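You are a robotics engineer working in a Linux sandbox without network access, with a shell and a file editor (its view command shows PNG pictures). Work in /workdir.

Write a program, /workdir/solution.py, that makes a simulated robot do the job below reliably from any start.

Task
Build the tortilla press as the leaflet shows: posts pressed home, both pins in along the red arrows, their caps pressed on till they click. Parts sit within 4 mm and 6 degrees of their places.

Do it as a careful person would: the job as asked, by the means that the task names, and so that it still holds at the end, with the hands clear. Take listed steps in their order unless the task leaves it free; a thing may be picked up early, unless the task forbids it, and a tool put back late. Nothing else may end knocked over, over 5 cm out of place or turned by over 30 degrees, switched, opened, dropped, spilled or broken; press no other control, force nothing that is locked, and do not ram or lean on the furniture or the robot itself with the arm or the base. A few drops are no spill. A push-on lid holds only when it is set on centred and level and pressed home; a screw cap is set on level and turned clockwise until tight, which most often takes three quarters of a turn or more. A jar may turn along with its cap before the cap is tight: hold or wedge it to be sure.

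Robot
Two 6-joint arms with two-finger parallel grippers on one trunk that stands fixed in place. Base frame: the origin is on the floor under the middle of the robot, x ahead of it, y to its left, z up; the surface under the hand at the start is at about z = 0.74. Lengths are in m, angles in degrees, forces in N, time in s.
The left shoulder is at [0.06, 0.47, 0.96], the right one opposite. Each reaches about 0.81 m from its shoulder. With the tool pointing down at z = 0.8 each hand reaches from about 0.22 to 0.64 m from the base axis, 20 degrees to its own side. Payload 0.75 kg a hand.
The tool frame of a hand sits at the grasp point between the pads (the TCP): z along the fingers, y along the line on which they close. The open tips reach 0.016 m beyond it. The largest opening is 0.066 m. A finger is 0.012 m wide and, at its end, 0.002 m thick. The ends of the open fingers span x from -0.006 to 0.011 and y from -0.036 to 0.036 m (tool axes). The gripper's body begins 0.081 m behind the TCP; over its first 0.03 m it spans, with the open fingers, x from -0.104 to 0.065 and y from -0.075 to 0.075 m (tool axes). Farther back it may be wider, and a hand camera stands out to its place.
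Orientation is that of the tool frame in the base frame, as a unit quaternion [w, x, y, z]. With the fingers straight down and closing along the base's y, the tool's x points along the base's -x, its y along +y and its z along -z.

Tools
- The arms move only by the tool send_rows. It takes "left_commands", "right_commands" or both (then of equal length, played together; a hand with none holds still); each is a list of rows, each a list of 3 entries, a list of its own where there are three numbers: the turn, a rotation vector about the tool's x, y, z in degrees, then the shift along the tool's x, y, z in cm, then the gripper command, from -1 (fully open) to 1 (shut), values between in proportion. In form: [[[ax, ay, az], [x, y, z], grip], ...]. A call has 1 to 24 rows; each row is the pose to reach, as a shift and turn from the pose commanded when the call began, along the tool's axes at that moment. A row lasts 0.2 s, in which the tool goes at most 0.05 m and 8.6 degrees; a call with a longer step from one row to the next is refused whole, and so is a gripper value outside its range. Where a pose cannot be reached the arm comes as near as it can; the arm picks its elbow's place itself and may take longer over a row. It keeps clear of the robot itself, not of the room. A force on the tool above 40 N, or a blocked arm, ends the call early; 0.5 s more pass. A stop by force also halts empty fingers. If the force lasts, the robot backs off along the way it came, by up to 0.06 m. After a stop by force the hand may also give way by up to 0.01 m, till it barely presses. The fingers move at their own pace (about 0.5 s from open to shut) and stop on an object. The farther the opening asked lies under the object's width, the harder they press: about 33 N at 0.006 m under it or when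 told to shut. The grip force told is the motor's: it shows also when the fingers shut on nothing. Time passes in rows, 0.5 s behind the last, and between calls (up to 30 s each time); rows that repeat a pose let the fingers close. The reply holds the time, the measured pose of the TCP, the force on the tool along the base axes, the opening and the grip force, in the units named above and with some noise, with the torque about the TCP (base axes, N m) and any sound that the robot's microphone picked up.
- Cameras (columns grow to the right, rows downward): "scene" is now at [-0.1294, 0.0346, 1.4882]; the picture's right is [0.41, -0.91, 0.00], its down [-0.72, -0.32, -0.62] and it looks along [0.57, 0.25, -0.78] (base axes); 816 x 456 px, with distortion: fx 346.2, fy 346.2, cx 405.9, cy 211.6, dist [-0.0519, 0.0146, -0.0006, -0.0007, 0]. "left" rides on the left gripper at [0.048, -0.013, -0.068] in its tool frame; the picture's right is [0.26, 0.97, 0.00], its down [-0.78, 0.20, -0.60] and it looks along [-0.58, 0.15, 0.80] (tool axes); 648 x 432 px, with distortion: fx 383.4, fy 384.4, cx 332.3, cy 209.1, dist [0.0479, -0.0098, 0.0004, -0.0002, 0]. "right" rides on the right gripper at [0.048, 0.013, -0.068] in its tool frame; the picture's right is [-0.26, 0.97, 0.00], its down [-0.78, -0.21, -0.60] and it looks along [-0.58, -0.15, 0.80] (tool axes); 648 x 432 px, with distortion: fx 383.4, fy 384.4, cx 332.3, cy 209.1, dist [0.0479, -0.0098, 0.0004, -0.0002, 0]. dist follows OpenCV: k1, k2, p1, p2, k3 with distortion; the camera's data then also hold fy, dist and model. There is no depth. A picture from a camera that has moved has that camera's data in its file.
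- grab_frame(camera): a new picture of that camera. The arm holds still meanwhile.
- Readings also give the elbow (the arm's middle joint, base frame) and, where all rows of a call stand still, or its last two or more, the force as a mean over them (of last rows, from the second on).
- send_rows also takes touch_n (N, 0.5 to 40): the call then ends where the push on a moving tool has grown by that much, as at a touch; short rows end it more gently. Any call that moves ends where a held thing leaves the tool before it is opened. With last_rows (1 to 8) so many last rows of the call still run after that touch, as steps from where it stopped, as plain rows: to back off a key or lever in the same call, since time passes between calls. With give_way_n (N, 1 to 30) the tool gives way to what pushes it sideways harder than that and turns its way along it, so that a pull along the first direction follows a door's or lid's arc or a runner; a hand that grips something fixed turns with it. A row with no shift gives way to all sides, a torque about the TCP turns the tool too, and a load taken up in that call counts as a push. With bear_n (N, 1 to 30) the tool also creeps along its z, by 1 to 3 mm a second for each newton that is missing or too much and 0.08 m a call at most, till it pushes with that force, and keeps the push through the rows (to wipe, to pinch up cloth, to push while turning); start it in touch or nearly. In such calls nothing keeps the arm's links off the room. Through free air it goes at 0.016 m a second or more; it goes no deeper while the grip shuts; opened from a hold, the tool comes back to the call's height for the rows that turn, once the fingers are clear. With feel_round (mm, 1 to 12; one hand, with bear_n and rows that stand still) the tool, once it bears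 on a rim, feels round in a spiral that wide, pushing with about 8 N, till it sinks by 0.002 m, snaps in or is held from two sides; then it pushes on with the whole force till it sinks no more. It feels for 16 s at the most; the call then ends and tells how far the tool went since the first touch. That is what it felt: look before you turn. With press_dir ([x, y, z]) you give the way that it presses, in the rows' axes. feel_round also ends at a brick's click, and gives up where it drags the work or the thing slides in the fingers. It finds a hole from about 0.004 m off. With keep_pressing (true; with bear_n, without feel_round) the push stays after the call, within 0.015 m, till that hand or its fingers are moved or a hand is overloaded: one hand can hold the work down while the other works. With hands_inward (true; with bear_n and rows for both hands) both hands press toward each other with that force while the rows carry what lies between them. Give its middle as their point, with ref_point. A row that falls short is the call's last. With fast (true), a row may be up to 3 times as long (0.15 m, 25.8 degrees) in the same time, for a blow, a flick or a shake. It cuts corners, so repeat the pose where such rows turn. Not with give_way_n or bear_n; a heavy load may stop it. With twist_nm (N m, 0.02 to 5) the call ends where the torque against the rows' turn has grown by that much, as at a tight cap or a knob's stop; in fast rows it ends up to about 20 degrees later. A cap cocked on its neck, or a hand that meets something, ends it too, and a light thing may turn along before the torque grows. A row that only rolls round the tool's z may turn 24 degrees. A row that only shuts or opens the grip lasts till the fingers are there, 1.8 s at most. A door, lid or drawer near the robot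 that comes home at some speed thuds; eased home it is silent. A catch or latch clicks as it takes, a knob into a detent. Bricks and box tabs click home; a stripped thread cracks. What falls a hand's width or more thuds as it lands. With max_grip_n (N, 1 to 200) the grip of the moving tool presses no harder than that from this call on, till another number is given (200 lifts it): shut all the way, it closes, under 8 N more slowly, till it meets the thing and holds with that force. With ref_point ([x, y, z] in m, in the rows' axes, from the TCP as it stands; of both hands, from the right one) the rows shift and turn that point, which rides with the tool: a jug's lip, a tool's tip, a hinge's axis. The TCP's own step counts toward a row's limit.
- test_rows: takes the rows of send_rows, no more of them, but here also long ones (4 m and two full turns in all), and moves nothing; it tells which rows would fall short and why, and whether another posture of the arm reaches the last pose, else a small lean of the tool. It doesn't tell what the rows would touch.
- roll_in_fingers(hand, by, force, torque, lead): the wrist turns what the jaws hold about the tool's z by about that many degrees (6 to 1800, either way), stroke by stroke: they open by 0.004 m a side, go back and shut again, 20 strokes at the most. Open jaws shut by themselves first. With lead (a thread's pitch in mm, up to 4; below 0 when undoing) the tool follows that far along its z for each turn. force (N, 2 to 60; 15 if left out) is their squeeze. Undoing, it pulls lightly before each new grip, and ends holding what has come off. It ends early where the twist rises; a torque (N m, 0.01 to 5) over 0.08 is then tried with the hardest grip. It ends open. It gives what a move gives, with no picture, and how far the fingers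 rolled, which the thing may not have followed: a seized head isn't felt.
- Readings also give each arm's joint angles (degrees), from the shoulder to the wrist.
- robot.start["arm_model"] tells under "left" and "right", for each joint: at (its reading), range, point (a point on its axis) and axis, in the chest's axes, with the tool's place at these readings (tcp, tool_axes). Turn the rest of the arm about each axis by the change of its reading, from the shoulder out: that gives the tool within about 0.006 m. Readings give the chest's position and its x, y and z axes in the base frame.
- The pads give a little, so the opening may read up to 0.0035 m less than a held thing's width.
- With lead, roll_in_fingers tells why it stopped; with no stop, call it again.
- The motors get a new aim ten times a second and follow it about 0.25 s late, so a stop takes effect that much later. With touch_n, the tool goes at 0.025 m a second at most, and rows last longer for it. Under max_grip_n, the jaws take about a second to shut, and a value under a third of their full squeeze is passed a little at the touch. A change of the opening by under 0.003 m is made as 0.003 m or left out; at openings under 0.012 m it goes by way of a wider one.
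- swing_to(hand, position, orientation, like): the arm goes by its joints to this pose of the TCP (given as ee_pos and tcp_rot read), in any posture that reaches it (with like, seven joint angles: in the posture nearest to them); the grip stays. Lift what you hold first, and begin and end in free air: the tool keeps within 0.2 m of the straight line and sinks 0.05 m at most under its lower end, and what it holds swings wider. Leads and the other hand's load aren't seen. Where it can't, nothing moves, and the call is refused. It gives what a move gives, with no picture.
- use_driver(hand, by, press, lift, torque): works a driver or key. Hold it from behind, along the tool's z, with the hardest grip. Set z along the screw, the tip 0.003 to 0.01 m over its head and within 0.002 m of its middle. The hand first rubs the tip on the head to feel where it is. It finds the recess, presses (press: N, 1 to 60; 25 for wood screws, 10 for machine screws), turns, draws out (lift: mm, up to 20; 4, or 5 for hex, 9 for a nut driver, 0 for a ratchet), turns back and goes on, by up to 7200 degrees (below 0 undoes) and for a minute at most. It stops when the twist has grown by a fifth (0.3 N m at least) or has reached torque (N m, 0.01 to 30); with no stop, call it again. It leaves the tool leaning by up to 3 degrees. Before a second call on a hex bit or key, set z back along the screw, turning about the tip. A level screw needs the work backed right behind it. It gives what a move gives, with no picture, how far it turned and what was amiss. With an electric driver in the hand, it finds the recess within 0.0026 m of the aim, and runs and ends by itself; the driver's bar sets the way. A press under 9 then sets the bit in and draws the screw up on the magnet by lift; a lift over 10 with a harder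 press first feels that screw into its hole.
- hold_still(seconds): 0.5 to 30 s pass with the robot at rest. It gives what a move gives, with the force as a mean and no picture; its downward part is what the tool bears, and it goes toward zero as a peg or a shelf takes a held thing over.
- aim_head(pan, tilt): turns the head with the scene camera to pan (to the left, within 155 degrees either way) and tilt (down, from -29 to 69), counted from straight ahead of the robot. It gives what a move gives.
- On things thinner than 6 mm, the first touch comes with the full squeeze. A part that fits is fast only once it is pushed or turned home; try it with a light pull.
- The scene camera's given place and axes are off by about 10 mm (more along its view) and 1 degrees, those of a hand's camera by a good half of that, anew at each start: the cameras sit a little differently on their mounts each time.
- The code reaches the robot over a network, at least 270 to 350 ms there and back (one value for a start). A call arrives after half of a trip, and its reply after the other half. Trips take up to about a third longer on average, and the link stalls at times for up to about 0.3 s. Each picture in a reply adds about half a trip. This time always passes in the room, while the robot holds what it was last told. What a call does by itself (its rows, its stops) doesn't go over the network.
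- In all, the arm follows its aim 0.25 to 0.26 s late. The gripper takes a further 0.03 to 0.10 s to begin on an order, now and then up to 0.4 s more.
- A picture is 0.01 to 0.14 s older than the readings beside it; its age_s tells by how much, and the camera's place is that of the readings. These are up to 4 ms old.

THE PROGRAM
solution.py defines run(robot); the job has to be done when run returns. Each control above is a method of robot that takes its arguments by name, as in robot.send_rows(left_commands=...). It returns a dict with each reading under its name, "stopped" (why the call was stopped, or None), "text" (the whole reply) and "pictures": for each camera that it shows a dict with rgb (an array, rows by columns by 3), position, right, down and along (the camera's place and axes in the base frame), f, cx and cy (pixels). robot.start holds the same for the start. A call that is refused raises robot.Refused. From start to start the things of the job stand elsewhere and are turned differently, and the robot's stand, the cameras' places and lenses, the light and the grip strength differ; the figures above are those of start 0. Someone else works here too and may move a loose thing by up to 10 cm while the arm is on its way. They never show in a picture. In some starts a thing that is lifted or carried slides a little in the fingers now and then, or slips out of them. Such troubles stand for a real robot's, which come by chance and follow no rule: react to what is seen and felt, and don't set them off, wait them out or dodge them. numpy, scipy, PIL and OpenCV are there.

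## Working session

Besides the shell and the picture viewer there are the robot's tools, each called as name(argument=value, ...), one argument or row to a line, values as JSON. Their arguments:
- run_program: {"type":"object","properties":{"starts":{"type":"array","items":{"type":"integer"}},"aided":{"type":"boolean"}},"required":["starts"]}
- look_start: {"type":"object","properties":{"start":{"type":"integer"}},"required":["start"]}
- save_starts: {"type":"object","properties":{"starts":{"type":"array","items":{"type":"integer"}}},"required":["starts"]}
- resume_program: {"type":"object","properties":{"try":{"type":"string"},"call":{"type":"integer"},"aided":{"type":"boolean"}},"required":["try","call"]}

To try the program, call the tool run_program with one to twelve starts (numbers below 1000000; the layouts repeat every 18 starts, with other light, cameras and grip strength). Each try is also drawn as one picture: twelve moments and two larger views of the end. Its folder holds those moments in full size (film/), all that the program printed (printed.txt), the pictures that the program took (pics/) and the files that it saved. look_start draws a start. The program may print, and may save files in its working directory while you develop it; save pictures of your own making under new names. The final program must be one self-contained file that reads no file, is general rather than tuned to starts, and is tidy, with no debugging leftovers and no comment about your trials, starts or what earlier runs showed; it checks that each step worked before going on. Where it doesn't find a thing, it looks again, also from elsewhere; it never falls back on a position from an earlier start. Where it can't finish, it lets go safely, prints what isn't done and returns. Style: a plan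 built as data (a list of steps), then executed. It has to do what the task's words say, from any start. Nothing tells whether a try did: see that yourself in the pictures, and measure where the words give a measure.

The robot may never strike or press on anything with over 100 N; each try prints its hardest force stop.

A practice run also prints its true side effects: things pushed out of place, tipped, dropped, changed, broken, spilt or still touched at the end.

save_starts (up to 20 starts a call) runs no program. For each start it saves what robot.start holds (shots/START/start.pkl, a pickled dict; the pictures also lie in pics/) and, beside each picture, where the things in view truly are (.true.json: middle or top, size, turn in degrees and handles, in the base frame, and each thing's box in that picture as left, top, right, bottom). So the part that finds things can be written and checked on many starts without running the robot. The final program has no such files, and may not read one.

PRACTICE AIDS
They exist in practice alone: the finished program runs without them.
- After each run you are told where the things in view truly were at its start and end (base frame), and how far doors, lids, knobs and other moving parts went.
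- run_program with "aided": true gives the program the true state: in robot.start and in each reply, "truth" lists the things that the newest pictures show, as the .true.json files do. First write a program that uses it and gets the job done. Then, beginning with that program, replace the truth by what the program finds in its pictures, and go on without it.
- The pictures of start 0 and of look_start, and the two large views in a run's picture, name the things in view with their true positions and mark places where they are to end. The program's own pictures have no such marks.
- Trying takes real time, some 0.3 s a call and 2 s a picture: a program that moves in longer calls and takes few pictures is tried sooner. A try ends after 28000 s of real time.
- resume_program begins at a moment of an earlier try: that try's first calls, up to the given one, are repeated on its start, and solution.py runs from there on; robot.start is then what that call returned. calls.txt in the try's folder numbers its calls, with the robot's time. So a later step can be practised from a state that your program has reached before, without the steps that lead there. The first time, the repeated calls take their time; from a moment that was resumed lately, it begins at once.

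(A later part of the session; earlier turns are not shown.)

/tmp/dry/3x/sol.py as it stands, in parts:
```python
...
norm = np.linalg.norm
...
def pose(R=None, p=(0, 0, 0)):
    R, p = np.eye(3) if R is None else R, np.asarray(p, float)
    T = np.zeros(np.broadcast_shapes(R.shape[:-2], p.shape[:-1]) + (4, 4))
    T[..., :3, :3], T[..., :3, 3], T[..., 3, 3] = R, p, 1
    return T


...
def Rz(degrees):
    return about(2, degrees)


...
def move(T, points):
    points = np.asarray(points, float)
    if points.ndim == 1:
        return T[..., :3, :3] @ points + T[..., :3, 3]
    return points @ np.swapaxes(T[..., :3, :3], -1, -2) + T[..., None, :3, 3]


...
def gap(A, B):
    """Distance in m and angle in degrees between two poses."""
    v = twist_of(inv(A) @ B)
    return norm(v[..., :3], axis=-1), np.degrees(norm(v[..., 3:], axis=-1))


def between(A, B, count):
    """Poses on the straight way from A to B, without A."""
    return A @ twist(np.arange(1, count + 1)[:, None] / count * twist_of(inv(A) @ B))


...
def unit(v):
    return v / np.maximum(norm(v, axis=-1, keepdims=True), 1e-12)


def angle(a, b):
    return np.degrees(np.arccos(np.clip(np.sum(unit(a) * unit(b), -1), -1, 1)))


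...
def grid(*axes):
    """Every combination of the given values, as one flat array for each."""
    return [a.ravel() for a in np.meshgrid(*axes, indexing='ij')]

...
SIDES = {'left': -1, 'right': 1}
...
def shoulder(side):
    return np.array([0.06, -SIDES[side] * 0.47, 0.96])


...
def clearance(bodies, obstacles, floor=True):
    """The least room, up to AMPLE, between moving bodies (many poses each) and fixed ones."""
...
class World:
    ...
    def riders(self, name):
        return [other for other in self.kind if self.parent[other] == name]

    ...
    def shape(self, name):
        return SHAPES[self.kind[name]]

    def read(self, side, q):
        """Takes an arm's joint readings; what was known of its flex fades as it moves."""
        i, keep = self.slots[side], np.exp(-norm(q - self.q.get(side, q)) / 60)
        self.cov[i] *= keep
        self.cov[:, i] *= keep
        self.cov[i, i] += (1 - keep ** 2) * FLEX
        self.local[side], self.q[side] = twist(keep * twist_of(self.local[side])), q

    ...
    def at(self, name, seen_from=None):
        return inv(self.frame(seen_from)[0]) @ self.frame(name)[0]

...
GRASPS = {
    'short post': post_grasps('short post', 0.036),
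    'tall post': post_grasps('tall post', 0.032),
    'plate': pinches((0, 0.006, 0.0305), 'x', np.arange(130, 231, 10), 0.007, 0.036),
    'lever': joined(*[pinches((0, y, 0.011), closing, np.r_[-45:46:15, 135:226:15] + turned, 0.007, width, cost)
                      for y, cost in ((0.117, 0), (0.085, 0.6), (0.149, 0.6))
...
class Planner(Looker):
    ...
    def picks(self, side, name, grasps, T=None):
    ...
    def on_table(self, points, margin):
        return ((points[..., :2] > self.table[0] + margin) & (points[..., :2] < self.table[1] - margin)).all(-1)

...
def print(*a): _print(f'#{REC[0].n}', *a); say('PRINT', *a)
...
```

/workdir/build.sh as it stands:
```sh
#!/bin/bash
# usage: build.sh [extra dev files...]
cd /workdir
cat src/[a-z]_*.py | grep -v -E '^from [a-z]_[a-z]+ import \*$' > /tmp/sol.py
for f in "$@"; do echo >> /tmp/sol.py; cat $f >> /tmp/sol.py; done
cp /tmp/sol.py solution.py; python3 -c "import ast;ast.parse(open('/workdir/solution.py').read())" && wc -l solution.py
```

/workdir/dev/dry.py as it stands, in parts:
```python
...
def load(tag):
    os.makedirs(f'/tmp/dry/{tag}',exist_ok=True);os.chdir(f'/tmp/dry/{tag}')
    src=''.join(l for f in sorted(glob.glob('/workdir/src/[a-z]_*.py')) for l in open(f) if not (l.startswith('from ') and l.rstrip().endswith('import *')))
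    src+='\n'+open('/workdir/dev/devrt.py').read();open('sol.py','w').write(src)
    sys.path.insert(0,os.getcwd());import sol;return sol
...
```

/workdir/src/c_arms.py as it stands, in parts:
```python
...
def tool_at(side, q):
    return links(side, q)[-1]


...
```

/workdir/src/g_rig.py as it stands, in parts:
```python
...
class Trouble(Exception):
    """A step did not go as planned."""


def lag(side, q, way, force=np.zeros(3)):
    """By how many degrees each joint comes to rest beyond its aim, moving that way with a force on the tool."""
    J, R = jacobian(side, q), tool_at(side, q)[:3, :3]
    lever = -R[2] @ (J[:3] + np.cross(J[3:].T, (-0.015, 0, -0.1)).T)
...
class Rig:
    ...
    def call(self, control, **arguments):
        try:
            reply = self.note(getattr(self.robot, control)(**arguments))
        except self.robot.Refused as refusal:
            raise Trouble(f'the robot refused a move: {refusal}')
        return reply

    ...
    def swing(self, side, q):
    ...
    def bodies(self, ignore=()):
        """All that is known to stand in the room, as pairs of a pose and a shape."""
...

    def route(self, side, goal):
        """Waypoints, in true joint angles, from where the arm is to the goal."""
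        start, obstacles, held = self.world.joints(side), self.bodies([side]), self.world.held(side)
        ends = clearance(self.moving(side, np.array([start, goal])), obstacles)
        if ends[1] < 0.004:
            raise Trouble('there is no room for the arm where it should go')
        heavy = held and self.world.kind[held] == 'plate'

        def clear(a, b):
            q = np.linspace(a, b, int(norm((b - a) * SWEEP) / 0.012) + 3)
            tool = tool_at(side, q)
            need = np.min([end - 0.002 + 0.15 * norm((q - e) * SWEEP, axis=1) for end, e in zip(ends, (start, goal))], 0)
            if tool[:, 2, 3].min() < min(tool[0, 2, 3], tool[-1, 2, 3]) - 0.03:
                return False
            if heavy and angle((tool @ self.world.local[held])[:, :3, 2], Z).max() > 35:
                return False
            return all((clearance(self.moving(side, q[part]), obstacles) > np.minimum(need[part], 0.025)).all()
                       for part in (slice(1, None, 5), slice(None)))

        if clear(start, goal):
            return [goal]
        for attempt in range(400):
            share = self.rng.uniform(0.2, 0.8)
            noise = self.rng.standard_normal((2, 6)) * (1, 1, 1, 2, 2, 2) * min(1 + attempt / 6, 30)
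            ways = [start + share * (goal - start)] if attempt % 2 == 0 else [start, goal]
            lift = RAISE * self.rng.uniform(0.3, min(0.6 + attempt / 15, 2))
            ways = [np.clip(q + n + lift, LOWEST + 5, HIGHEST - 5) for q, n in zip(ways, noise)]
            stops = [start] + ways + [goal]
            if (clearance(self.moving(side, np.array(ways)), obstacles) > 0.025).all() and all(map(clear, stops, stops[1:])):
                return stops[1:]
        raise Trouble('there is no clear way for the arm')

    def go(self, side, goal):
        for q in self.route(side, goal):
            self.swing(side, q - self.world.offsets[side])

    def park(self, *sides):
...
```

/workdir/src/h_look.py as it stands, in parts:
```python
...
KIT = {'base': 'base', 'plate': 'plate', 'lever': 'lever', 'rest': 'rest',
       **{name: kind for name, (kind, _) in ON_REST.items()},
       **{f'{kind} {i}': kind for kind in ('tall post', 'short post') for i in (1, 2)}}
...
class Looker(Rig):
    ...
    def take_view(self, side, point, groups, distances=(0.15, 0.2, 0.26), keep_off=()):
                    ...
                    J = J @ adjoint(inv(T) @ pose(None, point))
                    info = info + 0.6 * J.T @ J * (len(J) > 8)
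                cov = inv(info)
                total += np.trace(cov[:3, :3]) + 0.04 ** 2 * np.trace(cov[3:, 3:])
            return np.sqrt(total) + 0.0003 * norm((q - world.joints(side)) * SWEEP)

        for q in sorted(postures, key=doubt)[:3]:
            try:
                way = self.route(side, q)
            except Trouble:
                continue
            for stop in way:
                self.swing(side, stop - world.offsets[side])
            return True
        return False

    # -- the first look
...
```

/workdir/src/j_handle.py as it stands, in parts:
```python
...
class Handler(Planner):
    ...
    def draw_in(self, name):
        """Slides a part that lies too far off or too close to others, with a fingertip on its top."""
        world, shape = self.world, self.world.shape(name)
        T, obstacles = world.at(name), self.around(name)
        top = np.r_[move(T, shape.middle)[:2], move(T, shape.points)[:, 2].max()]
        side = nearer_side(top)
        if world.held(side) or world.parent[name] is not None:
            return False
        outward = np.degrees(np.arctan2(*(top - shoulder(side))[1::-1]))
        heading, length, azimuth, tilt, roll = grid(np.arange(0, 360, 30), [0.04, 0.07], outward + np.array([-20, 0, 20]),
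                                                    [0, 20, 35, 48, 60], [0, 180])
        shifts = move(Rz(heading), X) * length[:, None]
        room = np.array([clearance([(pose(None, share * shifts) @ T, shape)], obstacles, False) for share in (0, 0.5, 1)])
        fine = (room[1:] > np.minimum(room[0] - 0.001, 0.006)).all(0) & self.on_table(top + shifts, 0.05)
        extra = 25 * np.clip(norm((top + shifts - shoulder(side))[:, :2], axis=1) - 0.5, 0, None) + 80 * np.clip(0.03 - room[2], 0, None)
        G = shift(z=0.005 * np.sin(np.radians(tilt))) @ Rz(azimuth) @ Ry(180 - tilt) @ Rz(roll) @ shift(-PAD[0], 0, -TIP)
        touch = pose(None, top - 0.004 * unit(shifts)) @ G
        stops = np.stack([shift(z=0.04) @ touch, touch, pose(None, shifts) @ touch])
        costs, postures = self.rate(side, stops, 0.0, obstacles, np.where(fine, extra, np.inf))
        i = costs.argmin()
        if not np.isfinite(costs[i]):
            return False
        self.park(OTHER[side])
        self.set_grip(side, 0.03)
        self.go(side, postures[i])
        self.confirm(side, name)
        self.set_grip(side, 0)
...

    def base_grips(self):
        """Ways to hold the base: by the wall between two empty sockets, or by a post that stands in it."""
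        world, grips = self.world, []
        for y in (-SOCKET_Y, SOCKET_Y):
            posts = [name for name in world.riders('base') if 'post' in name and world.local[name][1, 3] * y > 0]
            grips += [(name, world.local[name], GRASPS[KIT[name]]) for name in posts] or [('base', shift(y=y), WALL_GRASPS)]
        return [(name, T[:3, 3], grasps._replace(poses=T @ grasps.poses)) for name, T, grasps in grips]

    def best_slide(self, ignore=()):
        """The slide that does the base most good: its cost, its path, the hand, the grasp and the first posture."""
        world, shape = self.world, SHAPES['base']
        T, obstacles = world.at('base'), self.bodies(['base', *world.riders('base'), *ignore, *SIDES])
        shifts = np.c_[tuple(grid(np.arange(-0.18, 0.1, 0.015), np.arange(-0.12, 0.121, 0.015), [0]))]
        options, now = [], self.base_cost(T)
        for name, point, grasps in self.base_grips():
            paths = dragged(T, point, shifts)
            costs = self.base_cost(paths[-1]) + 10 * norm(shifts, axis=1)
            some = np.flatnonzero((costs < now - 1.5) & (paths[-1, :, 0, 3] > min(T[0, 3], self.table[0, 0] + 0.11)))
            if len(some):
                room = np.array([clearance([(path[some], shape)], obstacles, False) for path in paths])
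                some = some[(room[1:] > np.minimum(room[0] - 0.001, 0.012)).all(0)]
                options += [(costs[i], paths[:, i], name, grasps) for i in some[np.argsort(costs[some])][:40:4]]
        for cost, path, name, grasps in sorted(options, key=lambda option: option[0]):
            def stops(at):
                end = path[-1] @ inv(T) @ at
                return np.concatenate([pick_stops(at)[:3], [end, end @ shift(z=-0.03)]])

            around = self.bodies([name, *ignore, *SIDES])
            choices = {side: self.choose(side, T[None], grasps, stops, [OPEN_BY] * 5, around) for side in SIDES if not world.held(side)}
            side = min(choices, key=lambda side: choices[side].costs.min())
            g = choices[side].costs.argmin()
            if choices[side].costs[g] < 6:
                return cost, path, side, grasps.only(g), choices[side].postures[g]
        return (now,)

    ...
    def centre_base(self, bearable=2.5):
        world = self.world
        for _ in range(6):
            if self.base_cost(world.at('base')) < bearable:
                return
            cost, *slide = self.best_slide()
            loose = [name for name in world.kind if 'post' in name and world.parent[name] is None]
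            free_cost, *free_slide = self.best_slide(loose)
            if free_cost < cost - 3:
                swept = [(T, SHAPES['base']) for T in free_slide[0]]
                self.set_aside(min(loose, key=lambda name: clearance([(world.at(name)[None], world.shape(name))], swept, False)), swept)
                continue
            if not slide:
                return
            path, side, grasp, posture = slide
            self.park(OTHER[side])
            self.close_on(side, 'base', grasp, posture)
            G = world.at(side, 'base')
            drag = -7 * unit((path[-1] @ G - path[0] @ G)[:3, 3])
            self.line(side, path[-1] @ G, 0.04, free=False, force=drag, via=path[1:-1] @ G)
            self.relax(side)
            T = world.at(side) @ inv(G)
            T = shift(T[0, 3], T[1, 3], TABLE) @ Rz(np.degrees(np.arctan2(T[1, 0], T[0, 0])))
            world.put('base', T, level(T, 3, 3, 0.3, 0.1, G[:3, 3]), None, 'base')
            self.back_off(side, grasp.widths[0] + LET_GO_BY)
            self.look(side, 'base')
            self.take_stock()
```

View /tmp/m.png

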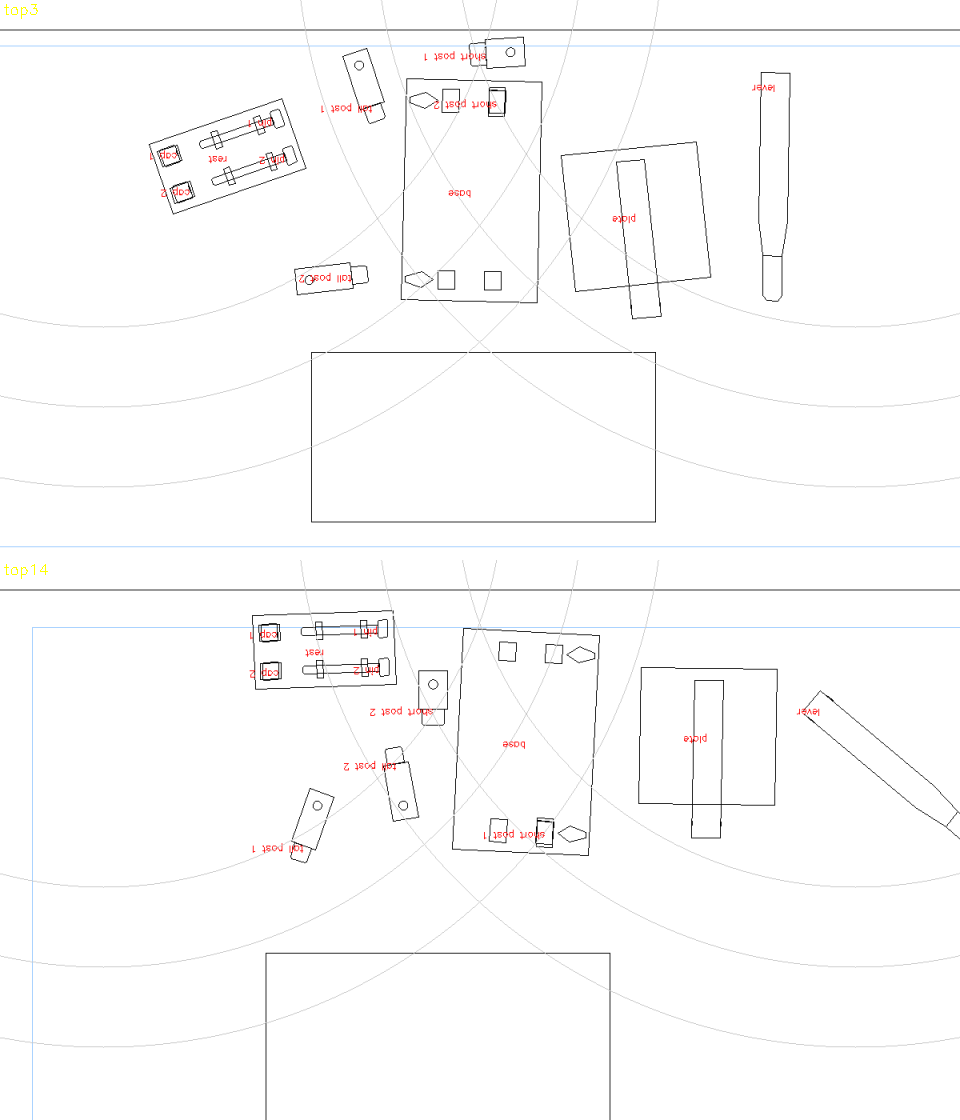

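```bash
cd /workdir && python3 - <<'EOF'
p='/workdir/src/j_handle.py';s=open(p).read()
s=s.replace("""        T, obstacles = world.at('base'), self.bodies(['base', *world.riders('base'), *ignore, *SIDES])
""","""        T, obstacles = world.at('base'), self.bodies(['base', *world.riders('base'), *ignore, *SIDES])
        posts = [(world.at(name), world.shape(name)) for name in self.loose_posts() if name not in ignore]
""")
s=s.replace("""            if len(some):
                room = np.array([clearance([(path[some], shape)], obstacles, False) for path in paths])
                some = some[(room[1:] > np.minimum(room[0] - 0.001, 0.012)).all(0)]
                options += [(costs[i], paths[:, i], name, grasps) for i in some[np.argsort(costs[some])][:40:4]]
""","""            for bodies, wanted in [(obstacles, 0.012)] + [([post], 0.032) for post in posts]:
                if len(some):
                    room = np.array([clearance([(path[some], shape)], bodies, False) for path in paths])
                    some = some[(room[1:] > np.minimum(room[0] - 0.001, wanted)).all(0)]
            options += [(costs[i], paths[:, i], name, grasps) for i in some[np.argsort(costs[some])][:40:4]]
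""")
s=s.replace("""            loose = [name for name in world.kind if 'post' in name and world.parent[name] is None]
            free_cost""","""            loose = self.loose_posts()
            free_cost""")
s=s.replace("""    def base_grips(self):""","""    def loose_posts(self):
        return [name for name in self.world.kind if 'post' in name and self.world.parent[name] is None]

    def base_grips(self):""")
s=s.replace("""        heading, length, azimuth, tilt, roll = grid(np.arange(0, 360, 30), [0.04, 0.07], outward + np.array([-20, 0, 20]),
                                                    [0, 20, 35, 48, 60], [0, 180])
        shifts = move(Rz(heading), X) * length[:, None]
        room = np.array([clearance([(pose(None, share * shifts) @ T, shape)], obstacles, False) for share in (0, 0.5, 1)])
        fine = (room[1:] > np.minimum(room[0] - 0.001, 0.006)).all(0) & self.on_table(top + shifts, 0.05)
        extra = 25 * np.clip(norm((top + shifts - shoulder(side))[:, :2], axis=1) - 0.5, 0, None) + 80 * np.clip(0.03 - room[2], 0, None)
""","""        heading, length = grid(np.arange(0, 360, 20), [0.04, 0.08, 0.13])
        shifts = move(Rz(heading), X) * length[:, None]
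        room = np.array([clearance([(pose(None, share * shifts) @ T, shape)], obstacles, False) for share in np.linspace(0, 1, 6)])
        fine = (room[1:] > np.minimum(room[0] - 0.002, 0.006)).all(0) & self.on_table(top + shifts, 0.025)
        shifts, room = shifts[fine], room[-1, fine]
        if not len(shifts):
            return False
        extra = 25 * np.clip(norm((top + shifts - shoulder(side))[:, :2], axis=1) - 0.5, 0, None) + 80 * np.clip(0.03 - room, 0, None)
        extra += [min(self.picks(side, name, GRASPS[KIT[name]], pose(None, 0.85 * v) @ T).costs.min(), 6) + 8 * norm(v) for v in shifts]
        some, azimuth, tilt, roll = grid(range(len(shifts)), outward + np.array([-20, 0, 20]), [0, 20, 35, 48, 60], [0, 180])
        shifts = shifts[some]
""")
s=s.replace("np.where(fine, extra, np.inf))","extra[some])")
open(p,'w').write(s)

p='/workdir/src/g_rig.py';s=open(p).read()
s=s.replace('''    """A step did not go as planned."""
''','''    """A step did not go as planned."""


class NoWay(Trouble):
    """The arm can't make a move; nothing has moved."""
''')
s=s.replace("raise Trouble(f'the robot refused a move: {refusal}')","raise NoWay(f'the robot refused a move: {refusal}')")
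s=s.replace("raise Trouble('there is no room for the arm where it should go')","raise NoWay('there is no room for the arm where it should go')")
s=s.replace("raise Trouble('there is no clear way for the arm')","raise NoWay('there is no clear way for the arm')")
s=s.replace("def route(self, side, goal):","def route(self, side, goal, detour):")
s=s.replace("        if clear(start, goal):\n","        if not detour and clear(start, goal):\n")
s=s.replace("""            stops = [start] + ways + [goal]
            if (clearance""","""            stops = [start] + ways + [goal]
            if min(abs(q[4]) for q in ways) < 25:
                continue
            if (clearance""")
s=s.replace("""        for q in self.route(side, goal):
            self.swing(side, q - self.world.offsets[side])
""","""        for refusals in range(4):
            way = self.route(side, goal, refusals > 0)
            try:
                for q in way:
                    self.swing(side, q - self.world.offsets[side])
                return
            except NoWay:
                continue
        raise NoWay('the robot finds no way for the arm')
""")
open(p,'w').write(s)
p='/workdir/src/h_look.py';s=open(p).read()
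s=s.replace("""            try:
                way = self.route(side, q)
            except Trouble:
                continue
            for stop in way:
                self.swing(side, stop - world.offsets[side])
            return True
""","""            try:
                self.go(side, q)
                return True
            except NoWay:
                continue
""")
open(p,'w').write(s)
EOF
python3 dev/dry.py 3 14 0 8; ./build.sh dev/devrt.py
```

```text
3 t=121 calls=74 pics=22 cpu=8 base [418.  -3.  84.] slide_r=1 down=1 drag=2 | #73 second short post: there is no way to pick up the short post | #74 second short post: there is no way to pick up the short post | #74 Not done: second short post, first tall post, second tall post, plate, plate pin, plate cap, lever, lever
14 t=792 calls=492 pics=158 cpu=28 base [380.  57. -84.] slide=2 down=2 air=2 drag=1 | #492 The press is built.
0 t=824 calls=506 pics=162 cpu=37 base [387.  23.  92.] slide=1 down=2 air=2 drag=3 | #506 The press is built.
8 t=773 calls=476 pics=155 cpu=33 base [408. -58. -96.] slide_r=1 down=1 air=2 drag=2 | #476 The press is built.
2462 solution.py
```

run_program(
  starts=[19,23,27,31],
  aided=true,
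)

```text
start 19: the program ran to its end; ended at 646 s after 394 calls; force stops 0; side effects: press hinge pin cap is still touched; picture: runs/010_start19/film.png
truly, at the start (base frame, m): tortilla press base middle [0.349, -0.064, 0.757], turned -94.0 degrees; press plate middle [0.358, 0.216, 0.761], turned -68.0 degrees; lever middle [0.41, 0.444, 0.751], turned 115.0 degrees; steel pin middle [0.294, -0.268, 0.757], turned -6.0 degrees; steel pin middle [0.246, -0.263, 0.757], turned -6.0 degrees; short post middle [0.395, -0.36, 0.75], turned 118.0 degrees; short post middle [0.331, -0.473, 0.75], turned -136.0 degrees; tall post middle [0.411, -0.258, 0.75], turned -28.0 degrees; tall post middle [0.656, -0.211, 0.75], turned -18.0 degrees; red cap middle [0.284, -0.362, 0.756], turned -6.0 degrees; red cap middle [0.236, -0.356, 0.756], turned -6.0 degrees; pin rest middle [0.268, -0.292, 0.748], turned -96.0 degrees; leaflet middle [0.712, 0.088, 0.873], turned -89.0 degrees
truly, at the end (base frame, m): tortilla press base middle [0.37, -0.039, 0.757], turned -82.0 degrees; press plate middle [0.39, -0.037, 0.795], turned -82.0 degrees; lever middle [0.41, 0.444, 0.751], turned 115.0 degrees; steel pin middle [0.48, -0.024, 0.804], turned -172.0 degrees; steel pin middle [0.245, -0.263, 0.757], turned -6.0 degrees; short post middle [0.477, 0.005, 0.788], turned -82.0 degrees; short post middle [0.485, -0.052, 0.788], turned -82.0 degrees; tall post middle [0.255, -0.026, 0.799], turned -82.0 degrees; tall post middle [0.263, -0.084, 0.799], turned -82.0 degrees; red cap middle [0.221, -0.345, 1.223], turned -9.0 degrees; red cap middle [0.236, -0.356, 0.756], turned 173.0 degrees
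#217 plate: the plate slipped out of the left hand
#306 plate pin: the robot finds no way for the arm
#356 plate cap: the robot finds no way for the arm
#364 plate cap: the robot finds no way for the arm
#372 plate cap: the robot finds no way for the arm
#380 plate cap: the robot finds no way for the arm
#388 plate cap: the robot finds no way for the arm
#394 plate cap: the robot finds no way for the arm
#394 Not done: plate cap, lever, lever pin, lever cap, clear the hands

start 23: the program ran to its end; ended at 1292 s after 757 calls; force stops 0; side effects: none; picture: runs/010_start23/film.png
truly, at the start (base frame, m): tortilla press base middle [0.45, 0.079, 0.757], turned -96.0 degrees; press plate middle [0.451, 0.285, 0.761], turned -90.0 degrees; lever middle [0.433, 0.479, 0.751], turned -75.0 degrees; steel pin middle [0.341, -0.129, 0.757], turned -3.0 degrees; steel pin middle [0.293, -0.126, 0.757], turned -3.0 degrees; short post middle [0.285, -0.343, 0.75], turned 122.0 degrees; short post middle [0.527, -0.165, 0.75], turned -59.0 degrees; tall post middle [0.649, -0.152, 0.75], turned -164.0 degrees; tall post middle [0.484, -0.074, 0.75], turned -153.0 degrees; red cap middle [0.336, -0.223, 0.756], turned -3.0 degrees; red cap middle [0.288, -0.22, 0.756], turned -3.0 degrees; pin rest middle [0.316, -0.154, 0.748], turned -93.0 degrees; leaflet middle [0.74, 0.125, 0.873], turned -96.0 degrees
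truly, at the end (base frame, m): tortilla press base middle [0.386, -0.061, 0.765], turned -93.0 degrees; press plate middle [0.41, -0.063, 0.801], turned -93.0 degrees; lever middle [0.407, -0.065, 0.833], turned -94.0 degrees; steel pin middle [0.501, -0.068, 0.805], turned -3.0 degrees; steel pin middle [0.28, -0.007, 0.84], turned 0.0 degrees; short post middle [0.501, -0.038, 0.789], turned -93.0 degrees; short post middle [0.498, -0.096, 0.789], turned -93.0 degrees; tall post middle [0.276, -0.085, 0.813], turned -93.0 degrees; tall post middle [0.279, -0.027, 0.813], turned -93.0 degrees; red cap middle [0.499, -0.118, 0.805], turned 177.0 degrees; leaflet middle [0.74, 0.125, 0.873], turned -96.0 degrees
#318 plate pin: the robot finds no way for the arm
#644 lever pin: the pin is 26.7 mm short of its place and 8.2 mm aside
#672 lever pin: the fingers did not close squarely on the pin
#676 lever pin: the arm was stopped: stopped (left hand): the arm was blocked; the commanded pose is now the measured one
#694 lever pin: the fingers did not close squarely on the pin
#697 lever pin: the pin 1 slipped out of the left hand
#757 lever pin: the pin is nowhere to be seen
#757 Not done: lever pin, lever cap, clear the hands

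start 27: the program ran to its end; ended at 1340 s after 797 calls; force stops 2, the hardest at 40 N; side effects: none; picture: runs/010_start27/film.png
truly, at the start (base frame, m): tortilla press base middle [0.526, -0.047, 0.757], turned 89.0 degrees; press plate middle [0.452, 0.201, 0.761], turned 94.0 degrees; lever middle [0.573, 0.355, 0.751], turned -88.0 degrees; steel pin middle [0.342, -0.244, 0.757], turned -1.0 degrees; steel pin middle [0.294, -0.244, 0.757], turned -1.0 degrees; short post middle [0.464, -0.196, 0.75], turned 55.0 degrees; short post middle [0.633, -0.203, 0.75], turned -107.0 degrees; tall post middle [0.542, -0.198, 0.75], turned 57.0 degrees; tall post middle [0.562, -0.377, 0.75], turned 89.0 degrees; red cap middle [0.341, -0.338, 0.756], turned -1.0 degrees; red cap middle [0.293, -0.338, 0.756], turned -1.0 degrees; pin rest middle [0.318, -0.27, 0.748], turned -91.0 degrees
truly, at the end (base frame, m): tortilla press base middle [0.376, -0.007, 0.757], turned 76.0 degrees; press plate middle [0.355, -0.002, 0.795], turned 76.0 degrees; lever middle [0.361, -0.003, 0.827], turned 76.0 degrees; steel pin middle [0.485, -0.034, 0.826], turned -14.0 degrees; steel pin middle [0.267, 0.02, 0.804], turned 167.0 degrees; short post middle [0.274, 0.048, 0.788], turned -104.0 degrees; short post middle [0.26, -0.008, 0.788], turned -104.0 degrees; tall post middle [0.491, -0.005, 0.799], turned -104.0 degrees; tall post middle [0.478, -0.061, 0.799], turned -104.0 degrees; red cap middle [0.33, -0.255, 0.756], turned -176.0 degrees; red cap middle [0.278, 0.069, 0.804], turned -13.0 degrees; pin rest middle [0.372, -0.223, 0.748], turned -115.0 degrees
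#183 first tall post: the tall post lies otherwise than expected
#444 plate pin: the pin does not go in
#499 plate cap: the fingers did not close squarely on the cap
#545 plate cap: the robot finds no way for the arm
#551 plate cap: the robot finds no way for the arm
#661 lever pin: the pin lies otherwise than expected
#772 lever cap: the cap is no longer there
#777 lever cap: the cap lies otherwise than expected
#782 lever cap: the cap lies otherwise than expected
#787 lever cap: the cap is no longer there
#792 lever cap: the cap lies otherwise than expected
#797 lever cap: the cap lies otherwise than expected
#797 Not done: lever cap, clear the hands

start 31: the program ran to its end; ended at 356 s after 233 calls; force stops 0; side effects: press lever post1 is still touched; picture: runs/010_start31/film.png
truly, at the start (base frame, m): tortilla press base middle [0.376, -0.049, 0.757], turned -106.0 degrees; press plate middle [0.355, 0.207, 0.761], turned -98.0 degrees; lever middle [0.392, 0.418, 0.751], turned -62.0 degrees; steel pin middle [0.365, -0.259, 0.757], turned -6.0 degrees; steel pin middle [0.317, -0.254, 0.757], turned -6.0 degrees; short post middle [0.449, -0.247, 0.75], turned 167.0 degrees; short post middle [0.469, -0.45, 0.75], turned -171.0 degrees; tall post middle [0.361, -0.453, 0.75], turned -177.0 degrees; tall post middle [0.564, -0.284, 0.75], turned 131.0 degrees; red cap middle [0.354, -0.352, 0.756], turned -6.0 degrees; red cap middle [0.306, -0.347, 0.756], turned -6.0 degrees; pin rest middle [0.339, -0.282, 0.748], turned -96.0 degrees
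truly, at the end (base frame, m): tortilla press base middle [0.375, -0.017, 0.757], turned -89.0 degrees; press plate middle [0.355, 0.207, 0.761], turned -98.0 degrees; lever middle [0.392, 0.418, 0.751], turned -62.0 degrees; steel pin middle [0.365, -0.259, 0.757], turned -6.0 degrees; steel pin middle [0.317, -0.254, 0.757], turned -6.0 degrees; short post middle [0.488, -0.043, 0.788], turned -89.0 degrees; short post middle [0.487, 0.015, 0.788], turned -89.0 degrees; tall post middle [0.263, 0.009, 0.799], turned -90.0 degrees; tall post middle [0.297, -0.349, 1.491], turned -160.0 degrees; red cap middle [0.354, -0.352, 0.756], turned -6.0 degrees; red cap middle [0.306, -0.347, 0.756], turned -6.0 degrees
#198 second tall post: the robot finds no way for the arm
#204 second tall post: the robot finds no way for the arm
#212 second tall post: the robot finds no way for the arm
#220 second tall post: the robot finds no way for the arm
#226 second tall post: the robot finds no way for the arm
#233 second tall post: the robot finds no way for the arm
#233 Not done: second tall post, plate, plate pin, plate cap, lever, lever pin, lever cap, clear the hands
```

```bash
cd /workdir && cat > dev/lg <<'EOF'
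#!/bin/bash
# usage: lg run from to [grep -v pattern]
d=$(ls -d /workdir/runs/$1* | head -1)
awk -F'[# ]' -v a=$2 -v b=$3 '$2>=a && $2<=b' $d/log.txt | grep -v -E "${4:-scene .*(True|unseen)|unseen|< route|< picks|> confirm|> back_off|take_view True}" | sed -E 's/ +/ /g; s/\[ /[/g; s/ \]/]/g' | cut -c1-${W:-170}
EOF
chmod +x dev/lg; cat > /tmp/t1.py <<'EOF'
import sys;sys.path.insert(0,'/workdir/src')
from c_arms import *
import pickle,glob
np.set_printoptions(suppress=True,linewidth=200,precision=3)
for f in sorted(glob.glob('/workdir/runs/010*/log.pkl')):
    L=pickle.load(open(f,'rb'));last=None;seen=0;print(f)
    for i,l in enumerate(L):
        if l[0]=='swing_to' and last and isinstance(l[2],str):
            h=l[1]['hand'];a=np.delete(last[h+'_joint angles'],2);b=np.delete(l[1]['like'],2);seen+=1
            q=np.linspace(a,b,40);T=tool_at(h,q);p=T[:,:3,3];d=unit(p[-1]-p[0]);s=np.clip((p-p[0])@d,0,norm(p[-1]-p[0]))
            dev=norm(p-p[0]-s[:,None]*d,axis=1).max();sink=min(p[0,2],p[-1,2])-p[:,2].min()
            if seen<12: print(i,h[0],a.round(),b.round(),p[0].round(2),p[-1].round(2),round(dev,2),round(sink,2),l[2][:60])
        if isinstance(l[2],dict) and 'left_joint angles' in l[2]: last=l[2]
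EOF
python3 /tmp/t1.py
```

```text
/workdir/runs/010_start19/log.pkl
300 l [ 41.  11. 114. 101.  54.  44.] [  18.   30.  105.  102.   65. -146.] [0.32 0.04 1.03] [0.48 0.15 0.95] 0.01 0.0 it found no way there; nothing moved
302 l [ 40.   6. 112. 102.  51.  43.] [  19.   35.  106.  110.   60. -148.] [0.33 0.05 1.08] [0.5  0.15 0.89] 0.02 0.0 it found no way there; nothing moved
304 l [ 39.  -7. 112. 110.  55.  43.] [  21.   26.  105.  108.   69. -145.] [0.3  0.08 1.21] [0.47 0.13 1.  ] 0.02 0.0 it found no way there; nothing moved
306 l [ 37. -10. 112. 118.  54.  41.] [  19.   29.  109.  107.   63. -148.] [0.31 0.1  1.26] [0.47 0.15 0.94] 0.03 0.0 it found no way there; nothing moved
350 r [  -9.    8.  151. -111.  -51.   20.] [  25.   30.   92.   65.   46. -124.] [ 0.28 -0.36  0.83] [ 0.5  -0.12  0.91] 0.22 0.0 it found no way there; nothing moved
352 r [ -10.   -0.  151. -112.  -50.   20.] [  27.   30.   91.   69.   42. -128.] [ 0.3  -0.37  0.86] [ 0.5  -0.1   0.92] 0.21 0.0 it found no way there; nothing moved
354 r [ -11.   -3.  150. -112.  -49.   19.] [  27.   28.   91.   63.   40. -124.] [ 0.31 -0.38  0.87] [ 0.51 -0.11  0.92] 0.2 0.0 it found no way there; nothing moved
356 r [ -11.   -8.  148. -110.  -48.   20.] [  26.   30.   92.   67.   37. -125.] [ 0.34 -0.38  0.9 ] [ 0.52 -0.12  0.9 ] 0.19 0.02 it found no way there; nothing moved
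358 r [ -11.   -8.  148. -110.  -48.   20.] [  27.   35.   92.   66.   42. -128.] [ 0.34 -0.38  0.9 ] [ 0.5  -0.11  0.86] 0.19 0.02 it found no way there; nothing moved
360 r [  -9.  -13.  148. -106.  -49.   18.] [  28.   27.   92.   67.   41. -127.] [ 0.34 -0.37  0.93] [ 0.5  -0.1   0.93] 0.19 0.02 it found no way there; nothing moved
362 r [ -10.  -18.  147. -106.  -49.   16.] [  27.   27.   92.   69.   42. -128.] [ 0.35 -0.37  0.96] [ 0.5  -0.1   0.94] 0.19 0.02 it found no way there; nothing moved
/workdir/runs/010_start23/log.pkl
314 l [ 58.  53.  42.   7.  65. -39.] [ 49.  29.  74.  61.  54. 121.] [ 0.38 -0.09  0.88] [ 0.33 -0.07  1.02] 0.01 0.0 it found no way there; nothing moved
315 l [ 58.  53.  42.   7.  65. -39.] [53. 34. 61. 41. 57. 67.] [ 0.38 -0.09  0.88] [ 0.34 -0.08  1.01] 0.01 0.0 it found no way there; nothing moved
316 l [ 58.  53.  42.   7.  65. -39.] [51. 34. 64. 45. 59. 85.] [ 0.38 -0.09  0.88] [ 0.35 -0.07  1.01] 0.01 0.0 it found no way there; nothing moved
318 l [56. 45. 54. 26. 58. 23.] [ 49.  36.  72.  60.  55. 122.] [ 0.36 -0.1   0.92] [ 0.34 -0.07  0.96] 0.01 0.0 it found no way there; nothing moved
591 r [ 56.  17. 106.  -8.  50. 148.] [  71.   30.   79.  -68.   26. -132.] [ 0.31 -0.14  0.87] [0.34 0.11 1.  ] 0.04 0.0 it found no way there; nothing moved
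593 r [ 59.  15. 101. -25.  45.  81.] [  73.   35.   78.  -70.   30. -133.] [ 0.36 -0.09  0.93] [0.34 0.12 0.96] 0.02 0.0 it found no way there; nothing moved
595 r [ 62.  16.  93. -38.  43.  11.] [  73.   35.   78.  -70.   30. -133.] [ 0.38 -0.04  0.98] [0.34 0.12 0.96] 0.01 0.0 it found no way there; nothing moved
675 l [ 39.  29. 116. 128.  60.  97.] [ 34.  27.  99.  83.  68. -76.] [0.37 0.04 0.93] [0.35 0.05 0.96] 0.01 0.0 it found no way there; nothing moved
678 l [ 38.  29. 112. 111.  62.  38.] [ 55.  33.  78.  61.  30. -73.] [0.34 0.03 0.93] [ 0.36 -0.1   0.97] 0.03 0.01 it found no way there; nothing moved
/workdir/runs/010_start27/log.pkl
240 r [  1.  43.  74.  18.  66. -96.] [ 26.  37.  97. 109.  58.  43.] [ 0.56 -0.4   0.81] [ 0.49 -0.08  0.91] 0.02 0.0 it found no way there; nothing moved
540 l [ -7.   6. 142.  28.  39.  70.] [ 24.  19. 130. -44. -40.  20.] [0.3  0.44 0.81] [0.45 0.2  0.88] 0.11 0.01 it found no way there; nothing moved
542 l [ -8.   1. 141.  28.  40.  70.] [ 29.  30. 126. -71. -71.   1.] [0.32 0.44 0.83] [0.33 0.12 0.88] 0.17 0.02 it found no way there; nothing moved
544 l [ -8.  -5. 141.  26.  40.  69.] [ 32.  25. 129. -67. -69.  -3.] [0.33 0.45 0.86] [0.32 0.11 0.9 ] 0.16 0.01 it found no way there; nothing moved
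545 l [ -8.  -5. 141.  26.  40.  69.] [ 19.  16. 132. -38. -36.  26.] [0.33 0.45 0.86] [0.48 0.25 0.89] 0.09 0.01 it found no way there; nothing moved
548 l [ -6. -11. 141.  28.  38.  69.] [ 30.  29. 127. -69. -63.   2.] [0.35 0.44 0.89] [0.34 0.12 0.86] 0.15 0.0 it found no way there; nothing moved
549 l [ -6. -11. 141.  28.  38.  69.] [ 20.  16. 132. -41. -36.  21.] [0.35 0.44 0.89] [0.47 0.24 0.89] 0.09 0.01 it found no way there; nothing moved
550 l [ -6. -11. 141.  28.  38.  69.] [ 19.  17. 130. -43. -38.  18.] [0.35 0.44 0.89] [0.48 0.24 0.9 ] 0.09 0.01 it found no way there; nothing moved
551 l [ -6. -11. 141.  28.  38.  69.] [ 21.  21. 130. -47. -46.  14.] [0.35 0.44 0.89] [0.45 0.2  0.89] 0.1 0.01 it found no way there; nothing moved
553 l [ -6. -11. 141.  28.  38.  69.] [ 31.  34. 127. -70. -68.   1.] [0.35 0.44 0.89] [0.31 0.11 0.84] 0.15 0.0 it found no way there; nothing moved
555 l [ -6. -16. 141.  28.  38.  74.] [ 31.  31. 127. -74. -64.   3.] [0.35 0.45 0.91] [0.31 0.12 0.84] 0.15 0.0 it found no way there; nothing moved
/workdir/runs/010_start31/log.pkl
193 r [17. 49. 62.  0. 68. 69.] [ 39.  22. 113. -32. -43.  21.] [ 0.58 -0.31  0.8 ] [ 0.45 -0.06  0.98] 0.08 0.0 it found no way there; nothing moved
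195 r [14. 40. 62. -5. 67. 67.] [ 45.  14. 134. -50. -77.  16.] [ 0.62 -0.35  0.89] [ 0.25 -0.07  1.01] 0.13 0.0 it found no way there; nothing moved
197 r [12. 27. 64. -4. 62. 68.] [ 48.  16. 131. -45. -72.  15.] [ 0.63 -0.36  1.02] [ 0.26 -0.05  1.  ] 0.13 0.01 it found no way there; nothing moved
198 r [12. 27. 64. -4. 62. 68.] [ 37.  22. 109. -33. -36.  32.] [ 0.63 -0.36  1.02] [ 0.49 -0.07  0.99] 0.07 0.0 it found no way there; nothing moved
201 r [13. 20. 62. -0. 60. 65.] [ 42.  23. 128. -49. -76.  17.] [ 0.63 -0.34  1.1 ] [ 0.3  -0.06  0.97] 0.13 0.0 it found no way there; nothing moved
202 r [13. 20. 62. -0. 60. 65.] [ 34.  20. 104. -30. -26.  36.] [ 0.63 -0.34  1.1 ] [ 0.53 -0.1   1.02] 0.05 0.0 it found no way there; nothing moved
203 r [13. 20. 62. -0. 60. 65.] [ 38.  21. 115. -35. -46.  27.] [ 0.63 -0.34  1.1 ] [ 0.44 -0.06  0.99] 0.08 0.0 it found no way there; nothing moved
204 r [13. 20. 62. -0. 60. 65.] [ 35.  17. 106. -30. -27.  39.] [ 0.63 -0.34  1.1 ] [ 0.52 -0.1   1.04] 0.05 0.0 it found no way there; nothing moved
207 r [12. 17. 61.  4. 59. 60.] [ 47.  24. 131. -42. -73.  16.] [ 0.62 -0.34  1.14] [ 0.28 -0.05  0.95] 0.14 0.0 it found no way there; nothing moved
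208 r [12. 17. 61.  4. 59. 60.] [ 34.  20. 108. -27. -38.  28.] [ 0.62 -0.34  1.14] [ 0.51 -0.09  1.02] 0.07 0.0 it found no way there; nothing moved
210 r [12. 10. 61.  6. 64. 58.] [ 47.  23. 132. -50. -76.  14.] [ 0.58 -0.34  1.2 ] [ 0.25 -0.05  0.95] 0.16 0.0 it found no way there; nothing moved
```

```bash
cd /workdir && cat > /tmp/t1.py <<'EOF'
import sys;sys.path.insert(0,'/workdir/src')
from c_arms import *
import pickle,glob
np.set_printoptions(suppress=True,linewidth=200,precision=2)
rows=[]
for f in sorted(glob.glob('/workdir/runs/*/log.pkl')):
    L=pickle.load(open(f,'rb'));last=None
    for i,l in enumerate(L):
        if l[0]=='swing_to' and last and 'like' in l[1]:
            h=l[1]['hand'];a=np.delete(last[h+'_joint angles'],2);b=np.delete(l[1]['like'],2)
            q=np.linspace(a,b,41);T=tool_at(h,q)
            up=T[:,2,:3];tilt=angle(up,up[0]);end=tilt[-1]
            dev=gap(between(T[0],T[-1],40),T[1:])[1].max()
            rows.append((isinstance(l[2],str),last[h+'_finger_force']>5,last[h+'_opening'],end,tilt.max(),np.minimum(tilt,angle(up,up[-1])).max(),(tilt+angle(up,up[-1])-end).max(),dev,gap(T[0],T[-1])[1],abs(b-a).max(),T[:,2,2].max()))
        if isinstance(l[2],dict) and 'left_joint angles' in l[2]: last=l[2]
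R=np.array(rows);print('ref held op endtilt maxtilt minboth excess slerpdev rot maxdq toolz')
for held in (0,1):
    for ref in (0,1):
        S=R[(R[:,0]==ref)&(R[:,1]==held)];print('held',held,'ref',ref,len(S))
        if len(S): print(np.percentile(S[:,2:],[0,10,50,90,100],axis=0))
H=R[R[:,1]==1];print(H[np.argsort(H[:,4]-H[:,3])][::4][-45:])
EOF
python3 /tmp/t1.py
```

```text
ref held op endtilt maxtilt minboth excess slerpdev rot maxdq toolz
held 0 ref 0 675
[[  0.02   0.43   0.43   0.21   0.     0.     0.61   3.67  -1.  ]
 [  0.04   1.62   1.62   0.88   0.05   0.31   2.94  37.06  -1.  ]
 [  0.07  32.32  33.39  18.34   2.6    6.56  68.32  71.72  -0.8 ]
 [  0.07  62.67  64.4   42.84  27.4   36.94 155.85 145.35  -0.41]
 [  0.07 136.19 136.19  74.57 136.91 179.99 179.97 268.5    0.11]]
held 0 ref 1 1
[[ 0.07 60.42 60.42 29.8   0.05  7.88 61.46 74.26 -0.46]
 [ 0.07 60.42 60.42 29.8   0.05  7.88 61.46 74.26 -0.46]
 [ 0.07 60.42 60.42 29.8   0.05  7.88 61.46 74.26 -0.46]
 [ 0.07 60.42 60.42 29.8   0.05  7.88 61.46 74.26 -0.46]
 [ 0.07 60.42 60.42 29.8   0.05  7.88 61.46 74.26 -0.46]]
held 1 ref 0 169
[[  0.     0.87   1.23   0.65   0.     0.     1.33   3.43  -1.  ]
 [  0.02   2.17   2.8    1.4    0.     0.03   6.41   6.21  -0.99]
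 [  0.03  11.96  12.05   6.13   0.03   0.45  24.58  38.52  -0.66]
 [  0.04  81.35  81.35  42.04   5.75  10.15 116.16 123.18  -0.1 ]
 [  0.04 151.64 151.64  74.05  60.63 179.74 179.86 234.53   0.29]]
held 1 ref 1 75
[[  0.01   5.     9.82   4.91   0.     0.04   9.68   8.42  -0.68]
 [  0.02  13.92  29.98  23.8    0.64   5.88  17.79  81.29  -0.53]
 [  0.02  69.36  69.36  36.3   10.23  29.5  100.94 141.62  -0.15]
 [  0.03  97.6   97.6   64.11  54.14 178.33 165.68 176.57   0.19]
 [  0.04 166.04 166.04  97.66  89.3  179.88 179.48 279.8    0.41]]
[[  0.     1.     0.02  15.06  15.06   7.53   0.     0.1   15.11   9.78  -0.91]
 [  0.     1.     0.03   6.63   6.63   3.31   0.     0.05   6.75   6.31  -0.81]
 [  0.     1.     0.02   9.61   9.61   4.8    0.     0.04   9.61   6.33  -0.56]
 [  0.     1.     0.02   6.3    6.3    3.15   0.     0.01   6.3    4.53  -0.38]
 [  1.     1.     0.02  53.9   53.9   27.69  19.07  41.23  56.45 163.63   0.14]
 [  0.     1.     0.04  45.79  45.79  23.27   1.06   1.1   59.56  44.62  -0.8 ]
 [  1.     1.     0.02   9.82   9.82   4.91   0.     0.05  10.62   8.42   0.22]
 [  1.     1.     0.02  66.67  66.67  32.11  20.16  43.72  68.08 154.53   0.34]
 [  1.     1.     0.02  65.84  65.84  39.17  13.87   7.38 129.91 105.91  -0.68]
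 [  0.     1.     0.04   5.47   5.47   2.73   0.     0.08   5.66   8.57  -0.95]
 [  1.     1.     0.02  69.22  69.22  44.44  21.66   9.69 151.22 123.83  -0.66]
 [  0.     1.     0.02  51.83  51.83  25.63   0.36  17.42  56.04  98.69   0.15]
 [  0.     1.     0.01  80.44  80.44  42.04   5.37   5.84 119.21  98.92  -0.46]
 [  0.     1.     0.01  28.82  28.82  15.59   2.95   3.37  83.43  67.39  -0.86]
 [  0.     1.     0.02   2.78   2.78   1.38   0.06   0.82   3.22  48.13  -0.66]
 [  0.     1.     0.01  62.15  62.15  31.42   1.01   4.07  63.51  92.42  -0.41]
 [  0.     1.     0.03   9.2    9.2    4.6    0.     0.02   9.2    6.44  -0.57]
 [  1.     1.     0.03  70.21  70.21  34.13   1.97  26.2  113.29 138.76   0.04]
 [  0.     1.     0.04   8.88   8.88   4.44   0.     0.01   8.91   9.31  -0.87]
 [  0.     1.     0.04  78.75  78.75  40.85   4.51  12.93  85.4  110.27  -0.25]
 [  1.     1.     0.03  83.74  83.74  44.53   6.39   5.35 131.11 111.71  -0.1 ]
 [  1.     1.     0.03  85.37  85.37  43.06   1.93  20.   142.29 133.64   0.1 ]
 [  0.     1.     0.04  79.89  79.89  41.29   3.25   6.99  88.02 123.01  -0.36]
 [  0.     1.     0.04  70.82  70.82  35.83   1.8    5.59  84.05 112.67  -0.4 ]
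 [  1.     1.     0.02  84.87  84.87  45.58   6.92  13.18 149.61  75.65  -0.41]
 [  1.     1.     0.03  95.94  95.94  65.41  40.57 175.95 176.19 139.4   -0.18]
 [  0.     1.     0.02  26.74  26.74  14.4    2.5    2.42  64.81  42.11  -0.95]
 [  0.     1.     0.02  12.76  12.76   6.29   0.02   0.45  12.85  10.15  -0.68]
 [  1.     1.     0.02  96.39  96.39  52.02   7.93 179.04 168.27 106.38  -0.25]
 [  0.     1.     0.02   7.61   7.61   3.8    0.     0.04   7.71   7.85  -0.95]
 [  0.     1.     0.02   4.94   4.94   2.45   0.01   0.07   6.98   6.39  -0.89]
 [  0.     1.     0.02   7.08   7.08   3.5    0.     0.09   7.58   6.59  -0.13]
 [  1.     1.     0.03  72.67  72.67  36.3    2.1   27.95 104.53 140.21   0.08]
 [  1.     1.     0.03  58.74  58.74  29.18   0.2   14.13  67.71 103.54   0.11]
 [  0.     1.     0.03   7.21   7.21   3.6    0.     0.07   7.21   5.02   0.02]
 [  1.     1.     0.03  75.24  75.24  37.3    0.43  21.65 119.36 132.8    0.04]
 [  1.     1.     0.03  59.75  59.75  29.76   0.71   6.66  86.08  86.36  -0.18]
 [  1.     1.     0.02  74.72  74.75  60.11  49.15 178.86 161.59 159.38  -0.52]
 [  1.     1.     0.02  38.73  39.01  27.15  23.16  42.13  42.29 163.66  -0.15]
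 [  0.     1.     0.03   0.87   1.29   1.1    1.42   0.89  92.74 126.21  -1.  ]
 [  1.     1.     0.02  28.98  29.87  23.92  29.6   43.72  36.75 168.48  -0.21]
 [  1.     1.     0.03  58.92  60.92  29.04   6.7   30.45  93.83 142.92   0.01]
 [  0.     1.     0.04   1.16   8.04   8.04  15.72   8.79 149.13 122.1   -0.97]
 [  1.     1.     0.02 146.32 158.67  97.66  52.82 179.74 151.6  172.84  -0.1 ]
 [  1.     1.     0.02  11.68  39.34  34.99  62.45  48.39  15.29 181.24  -0.59]]
```

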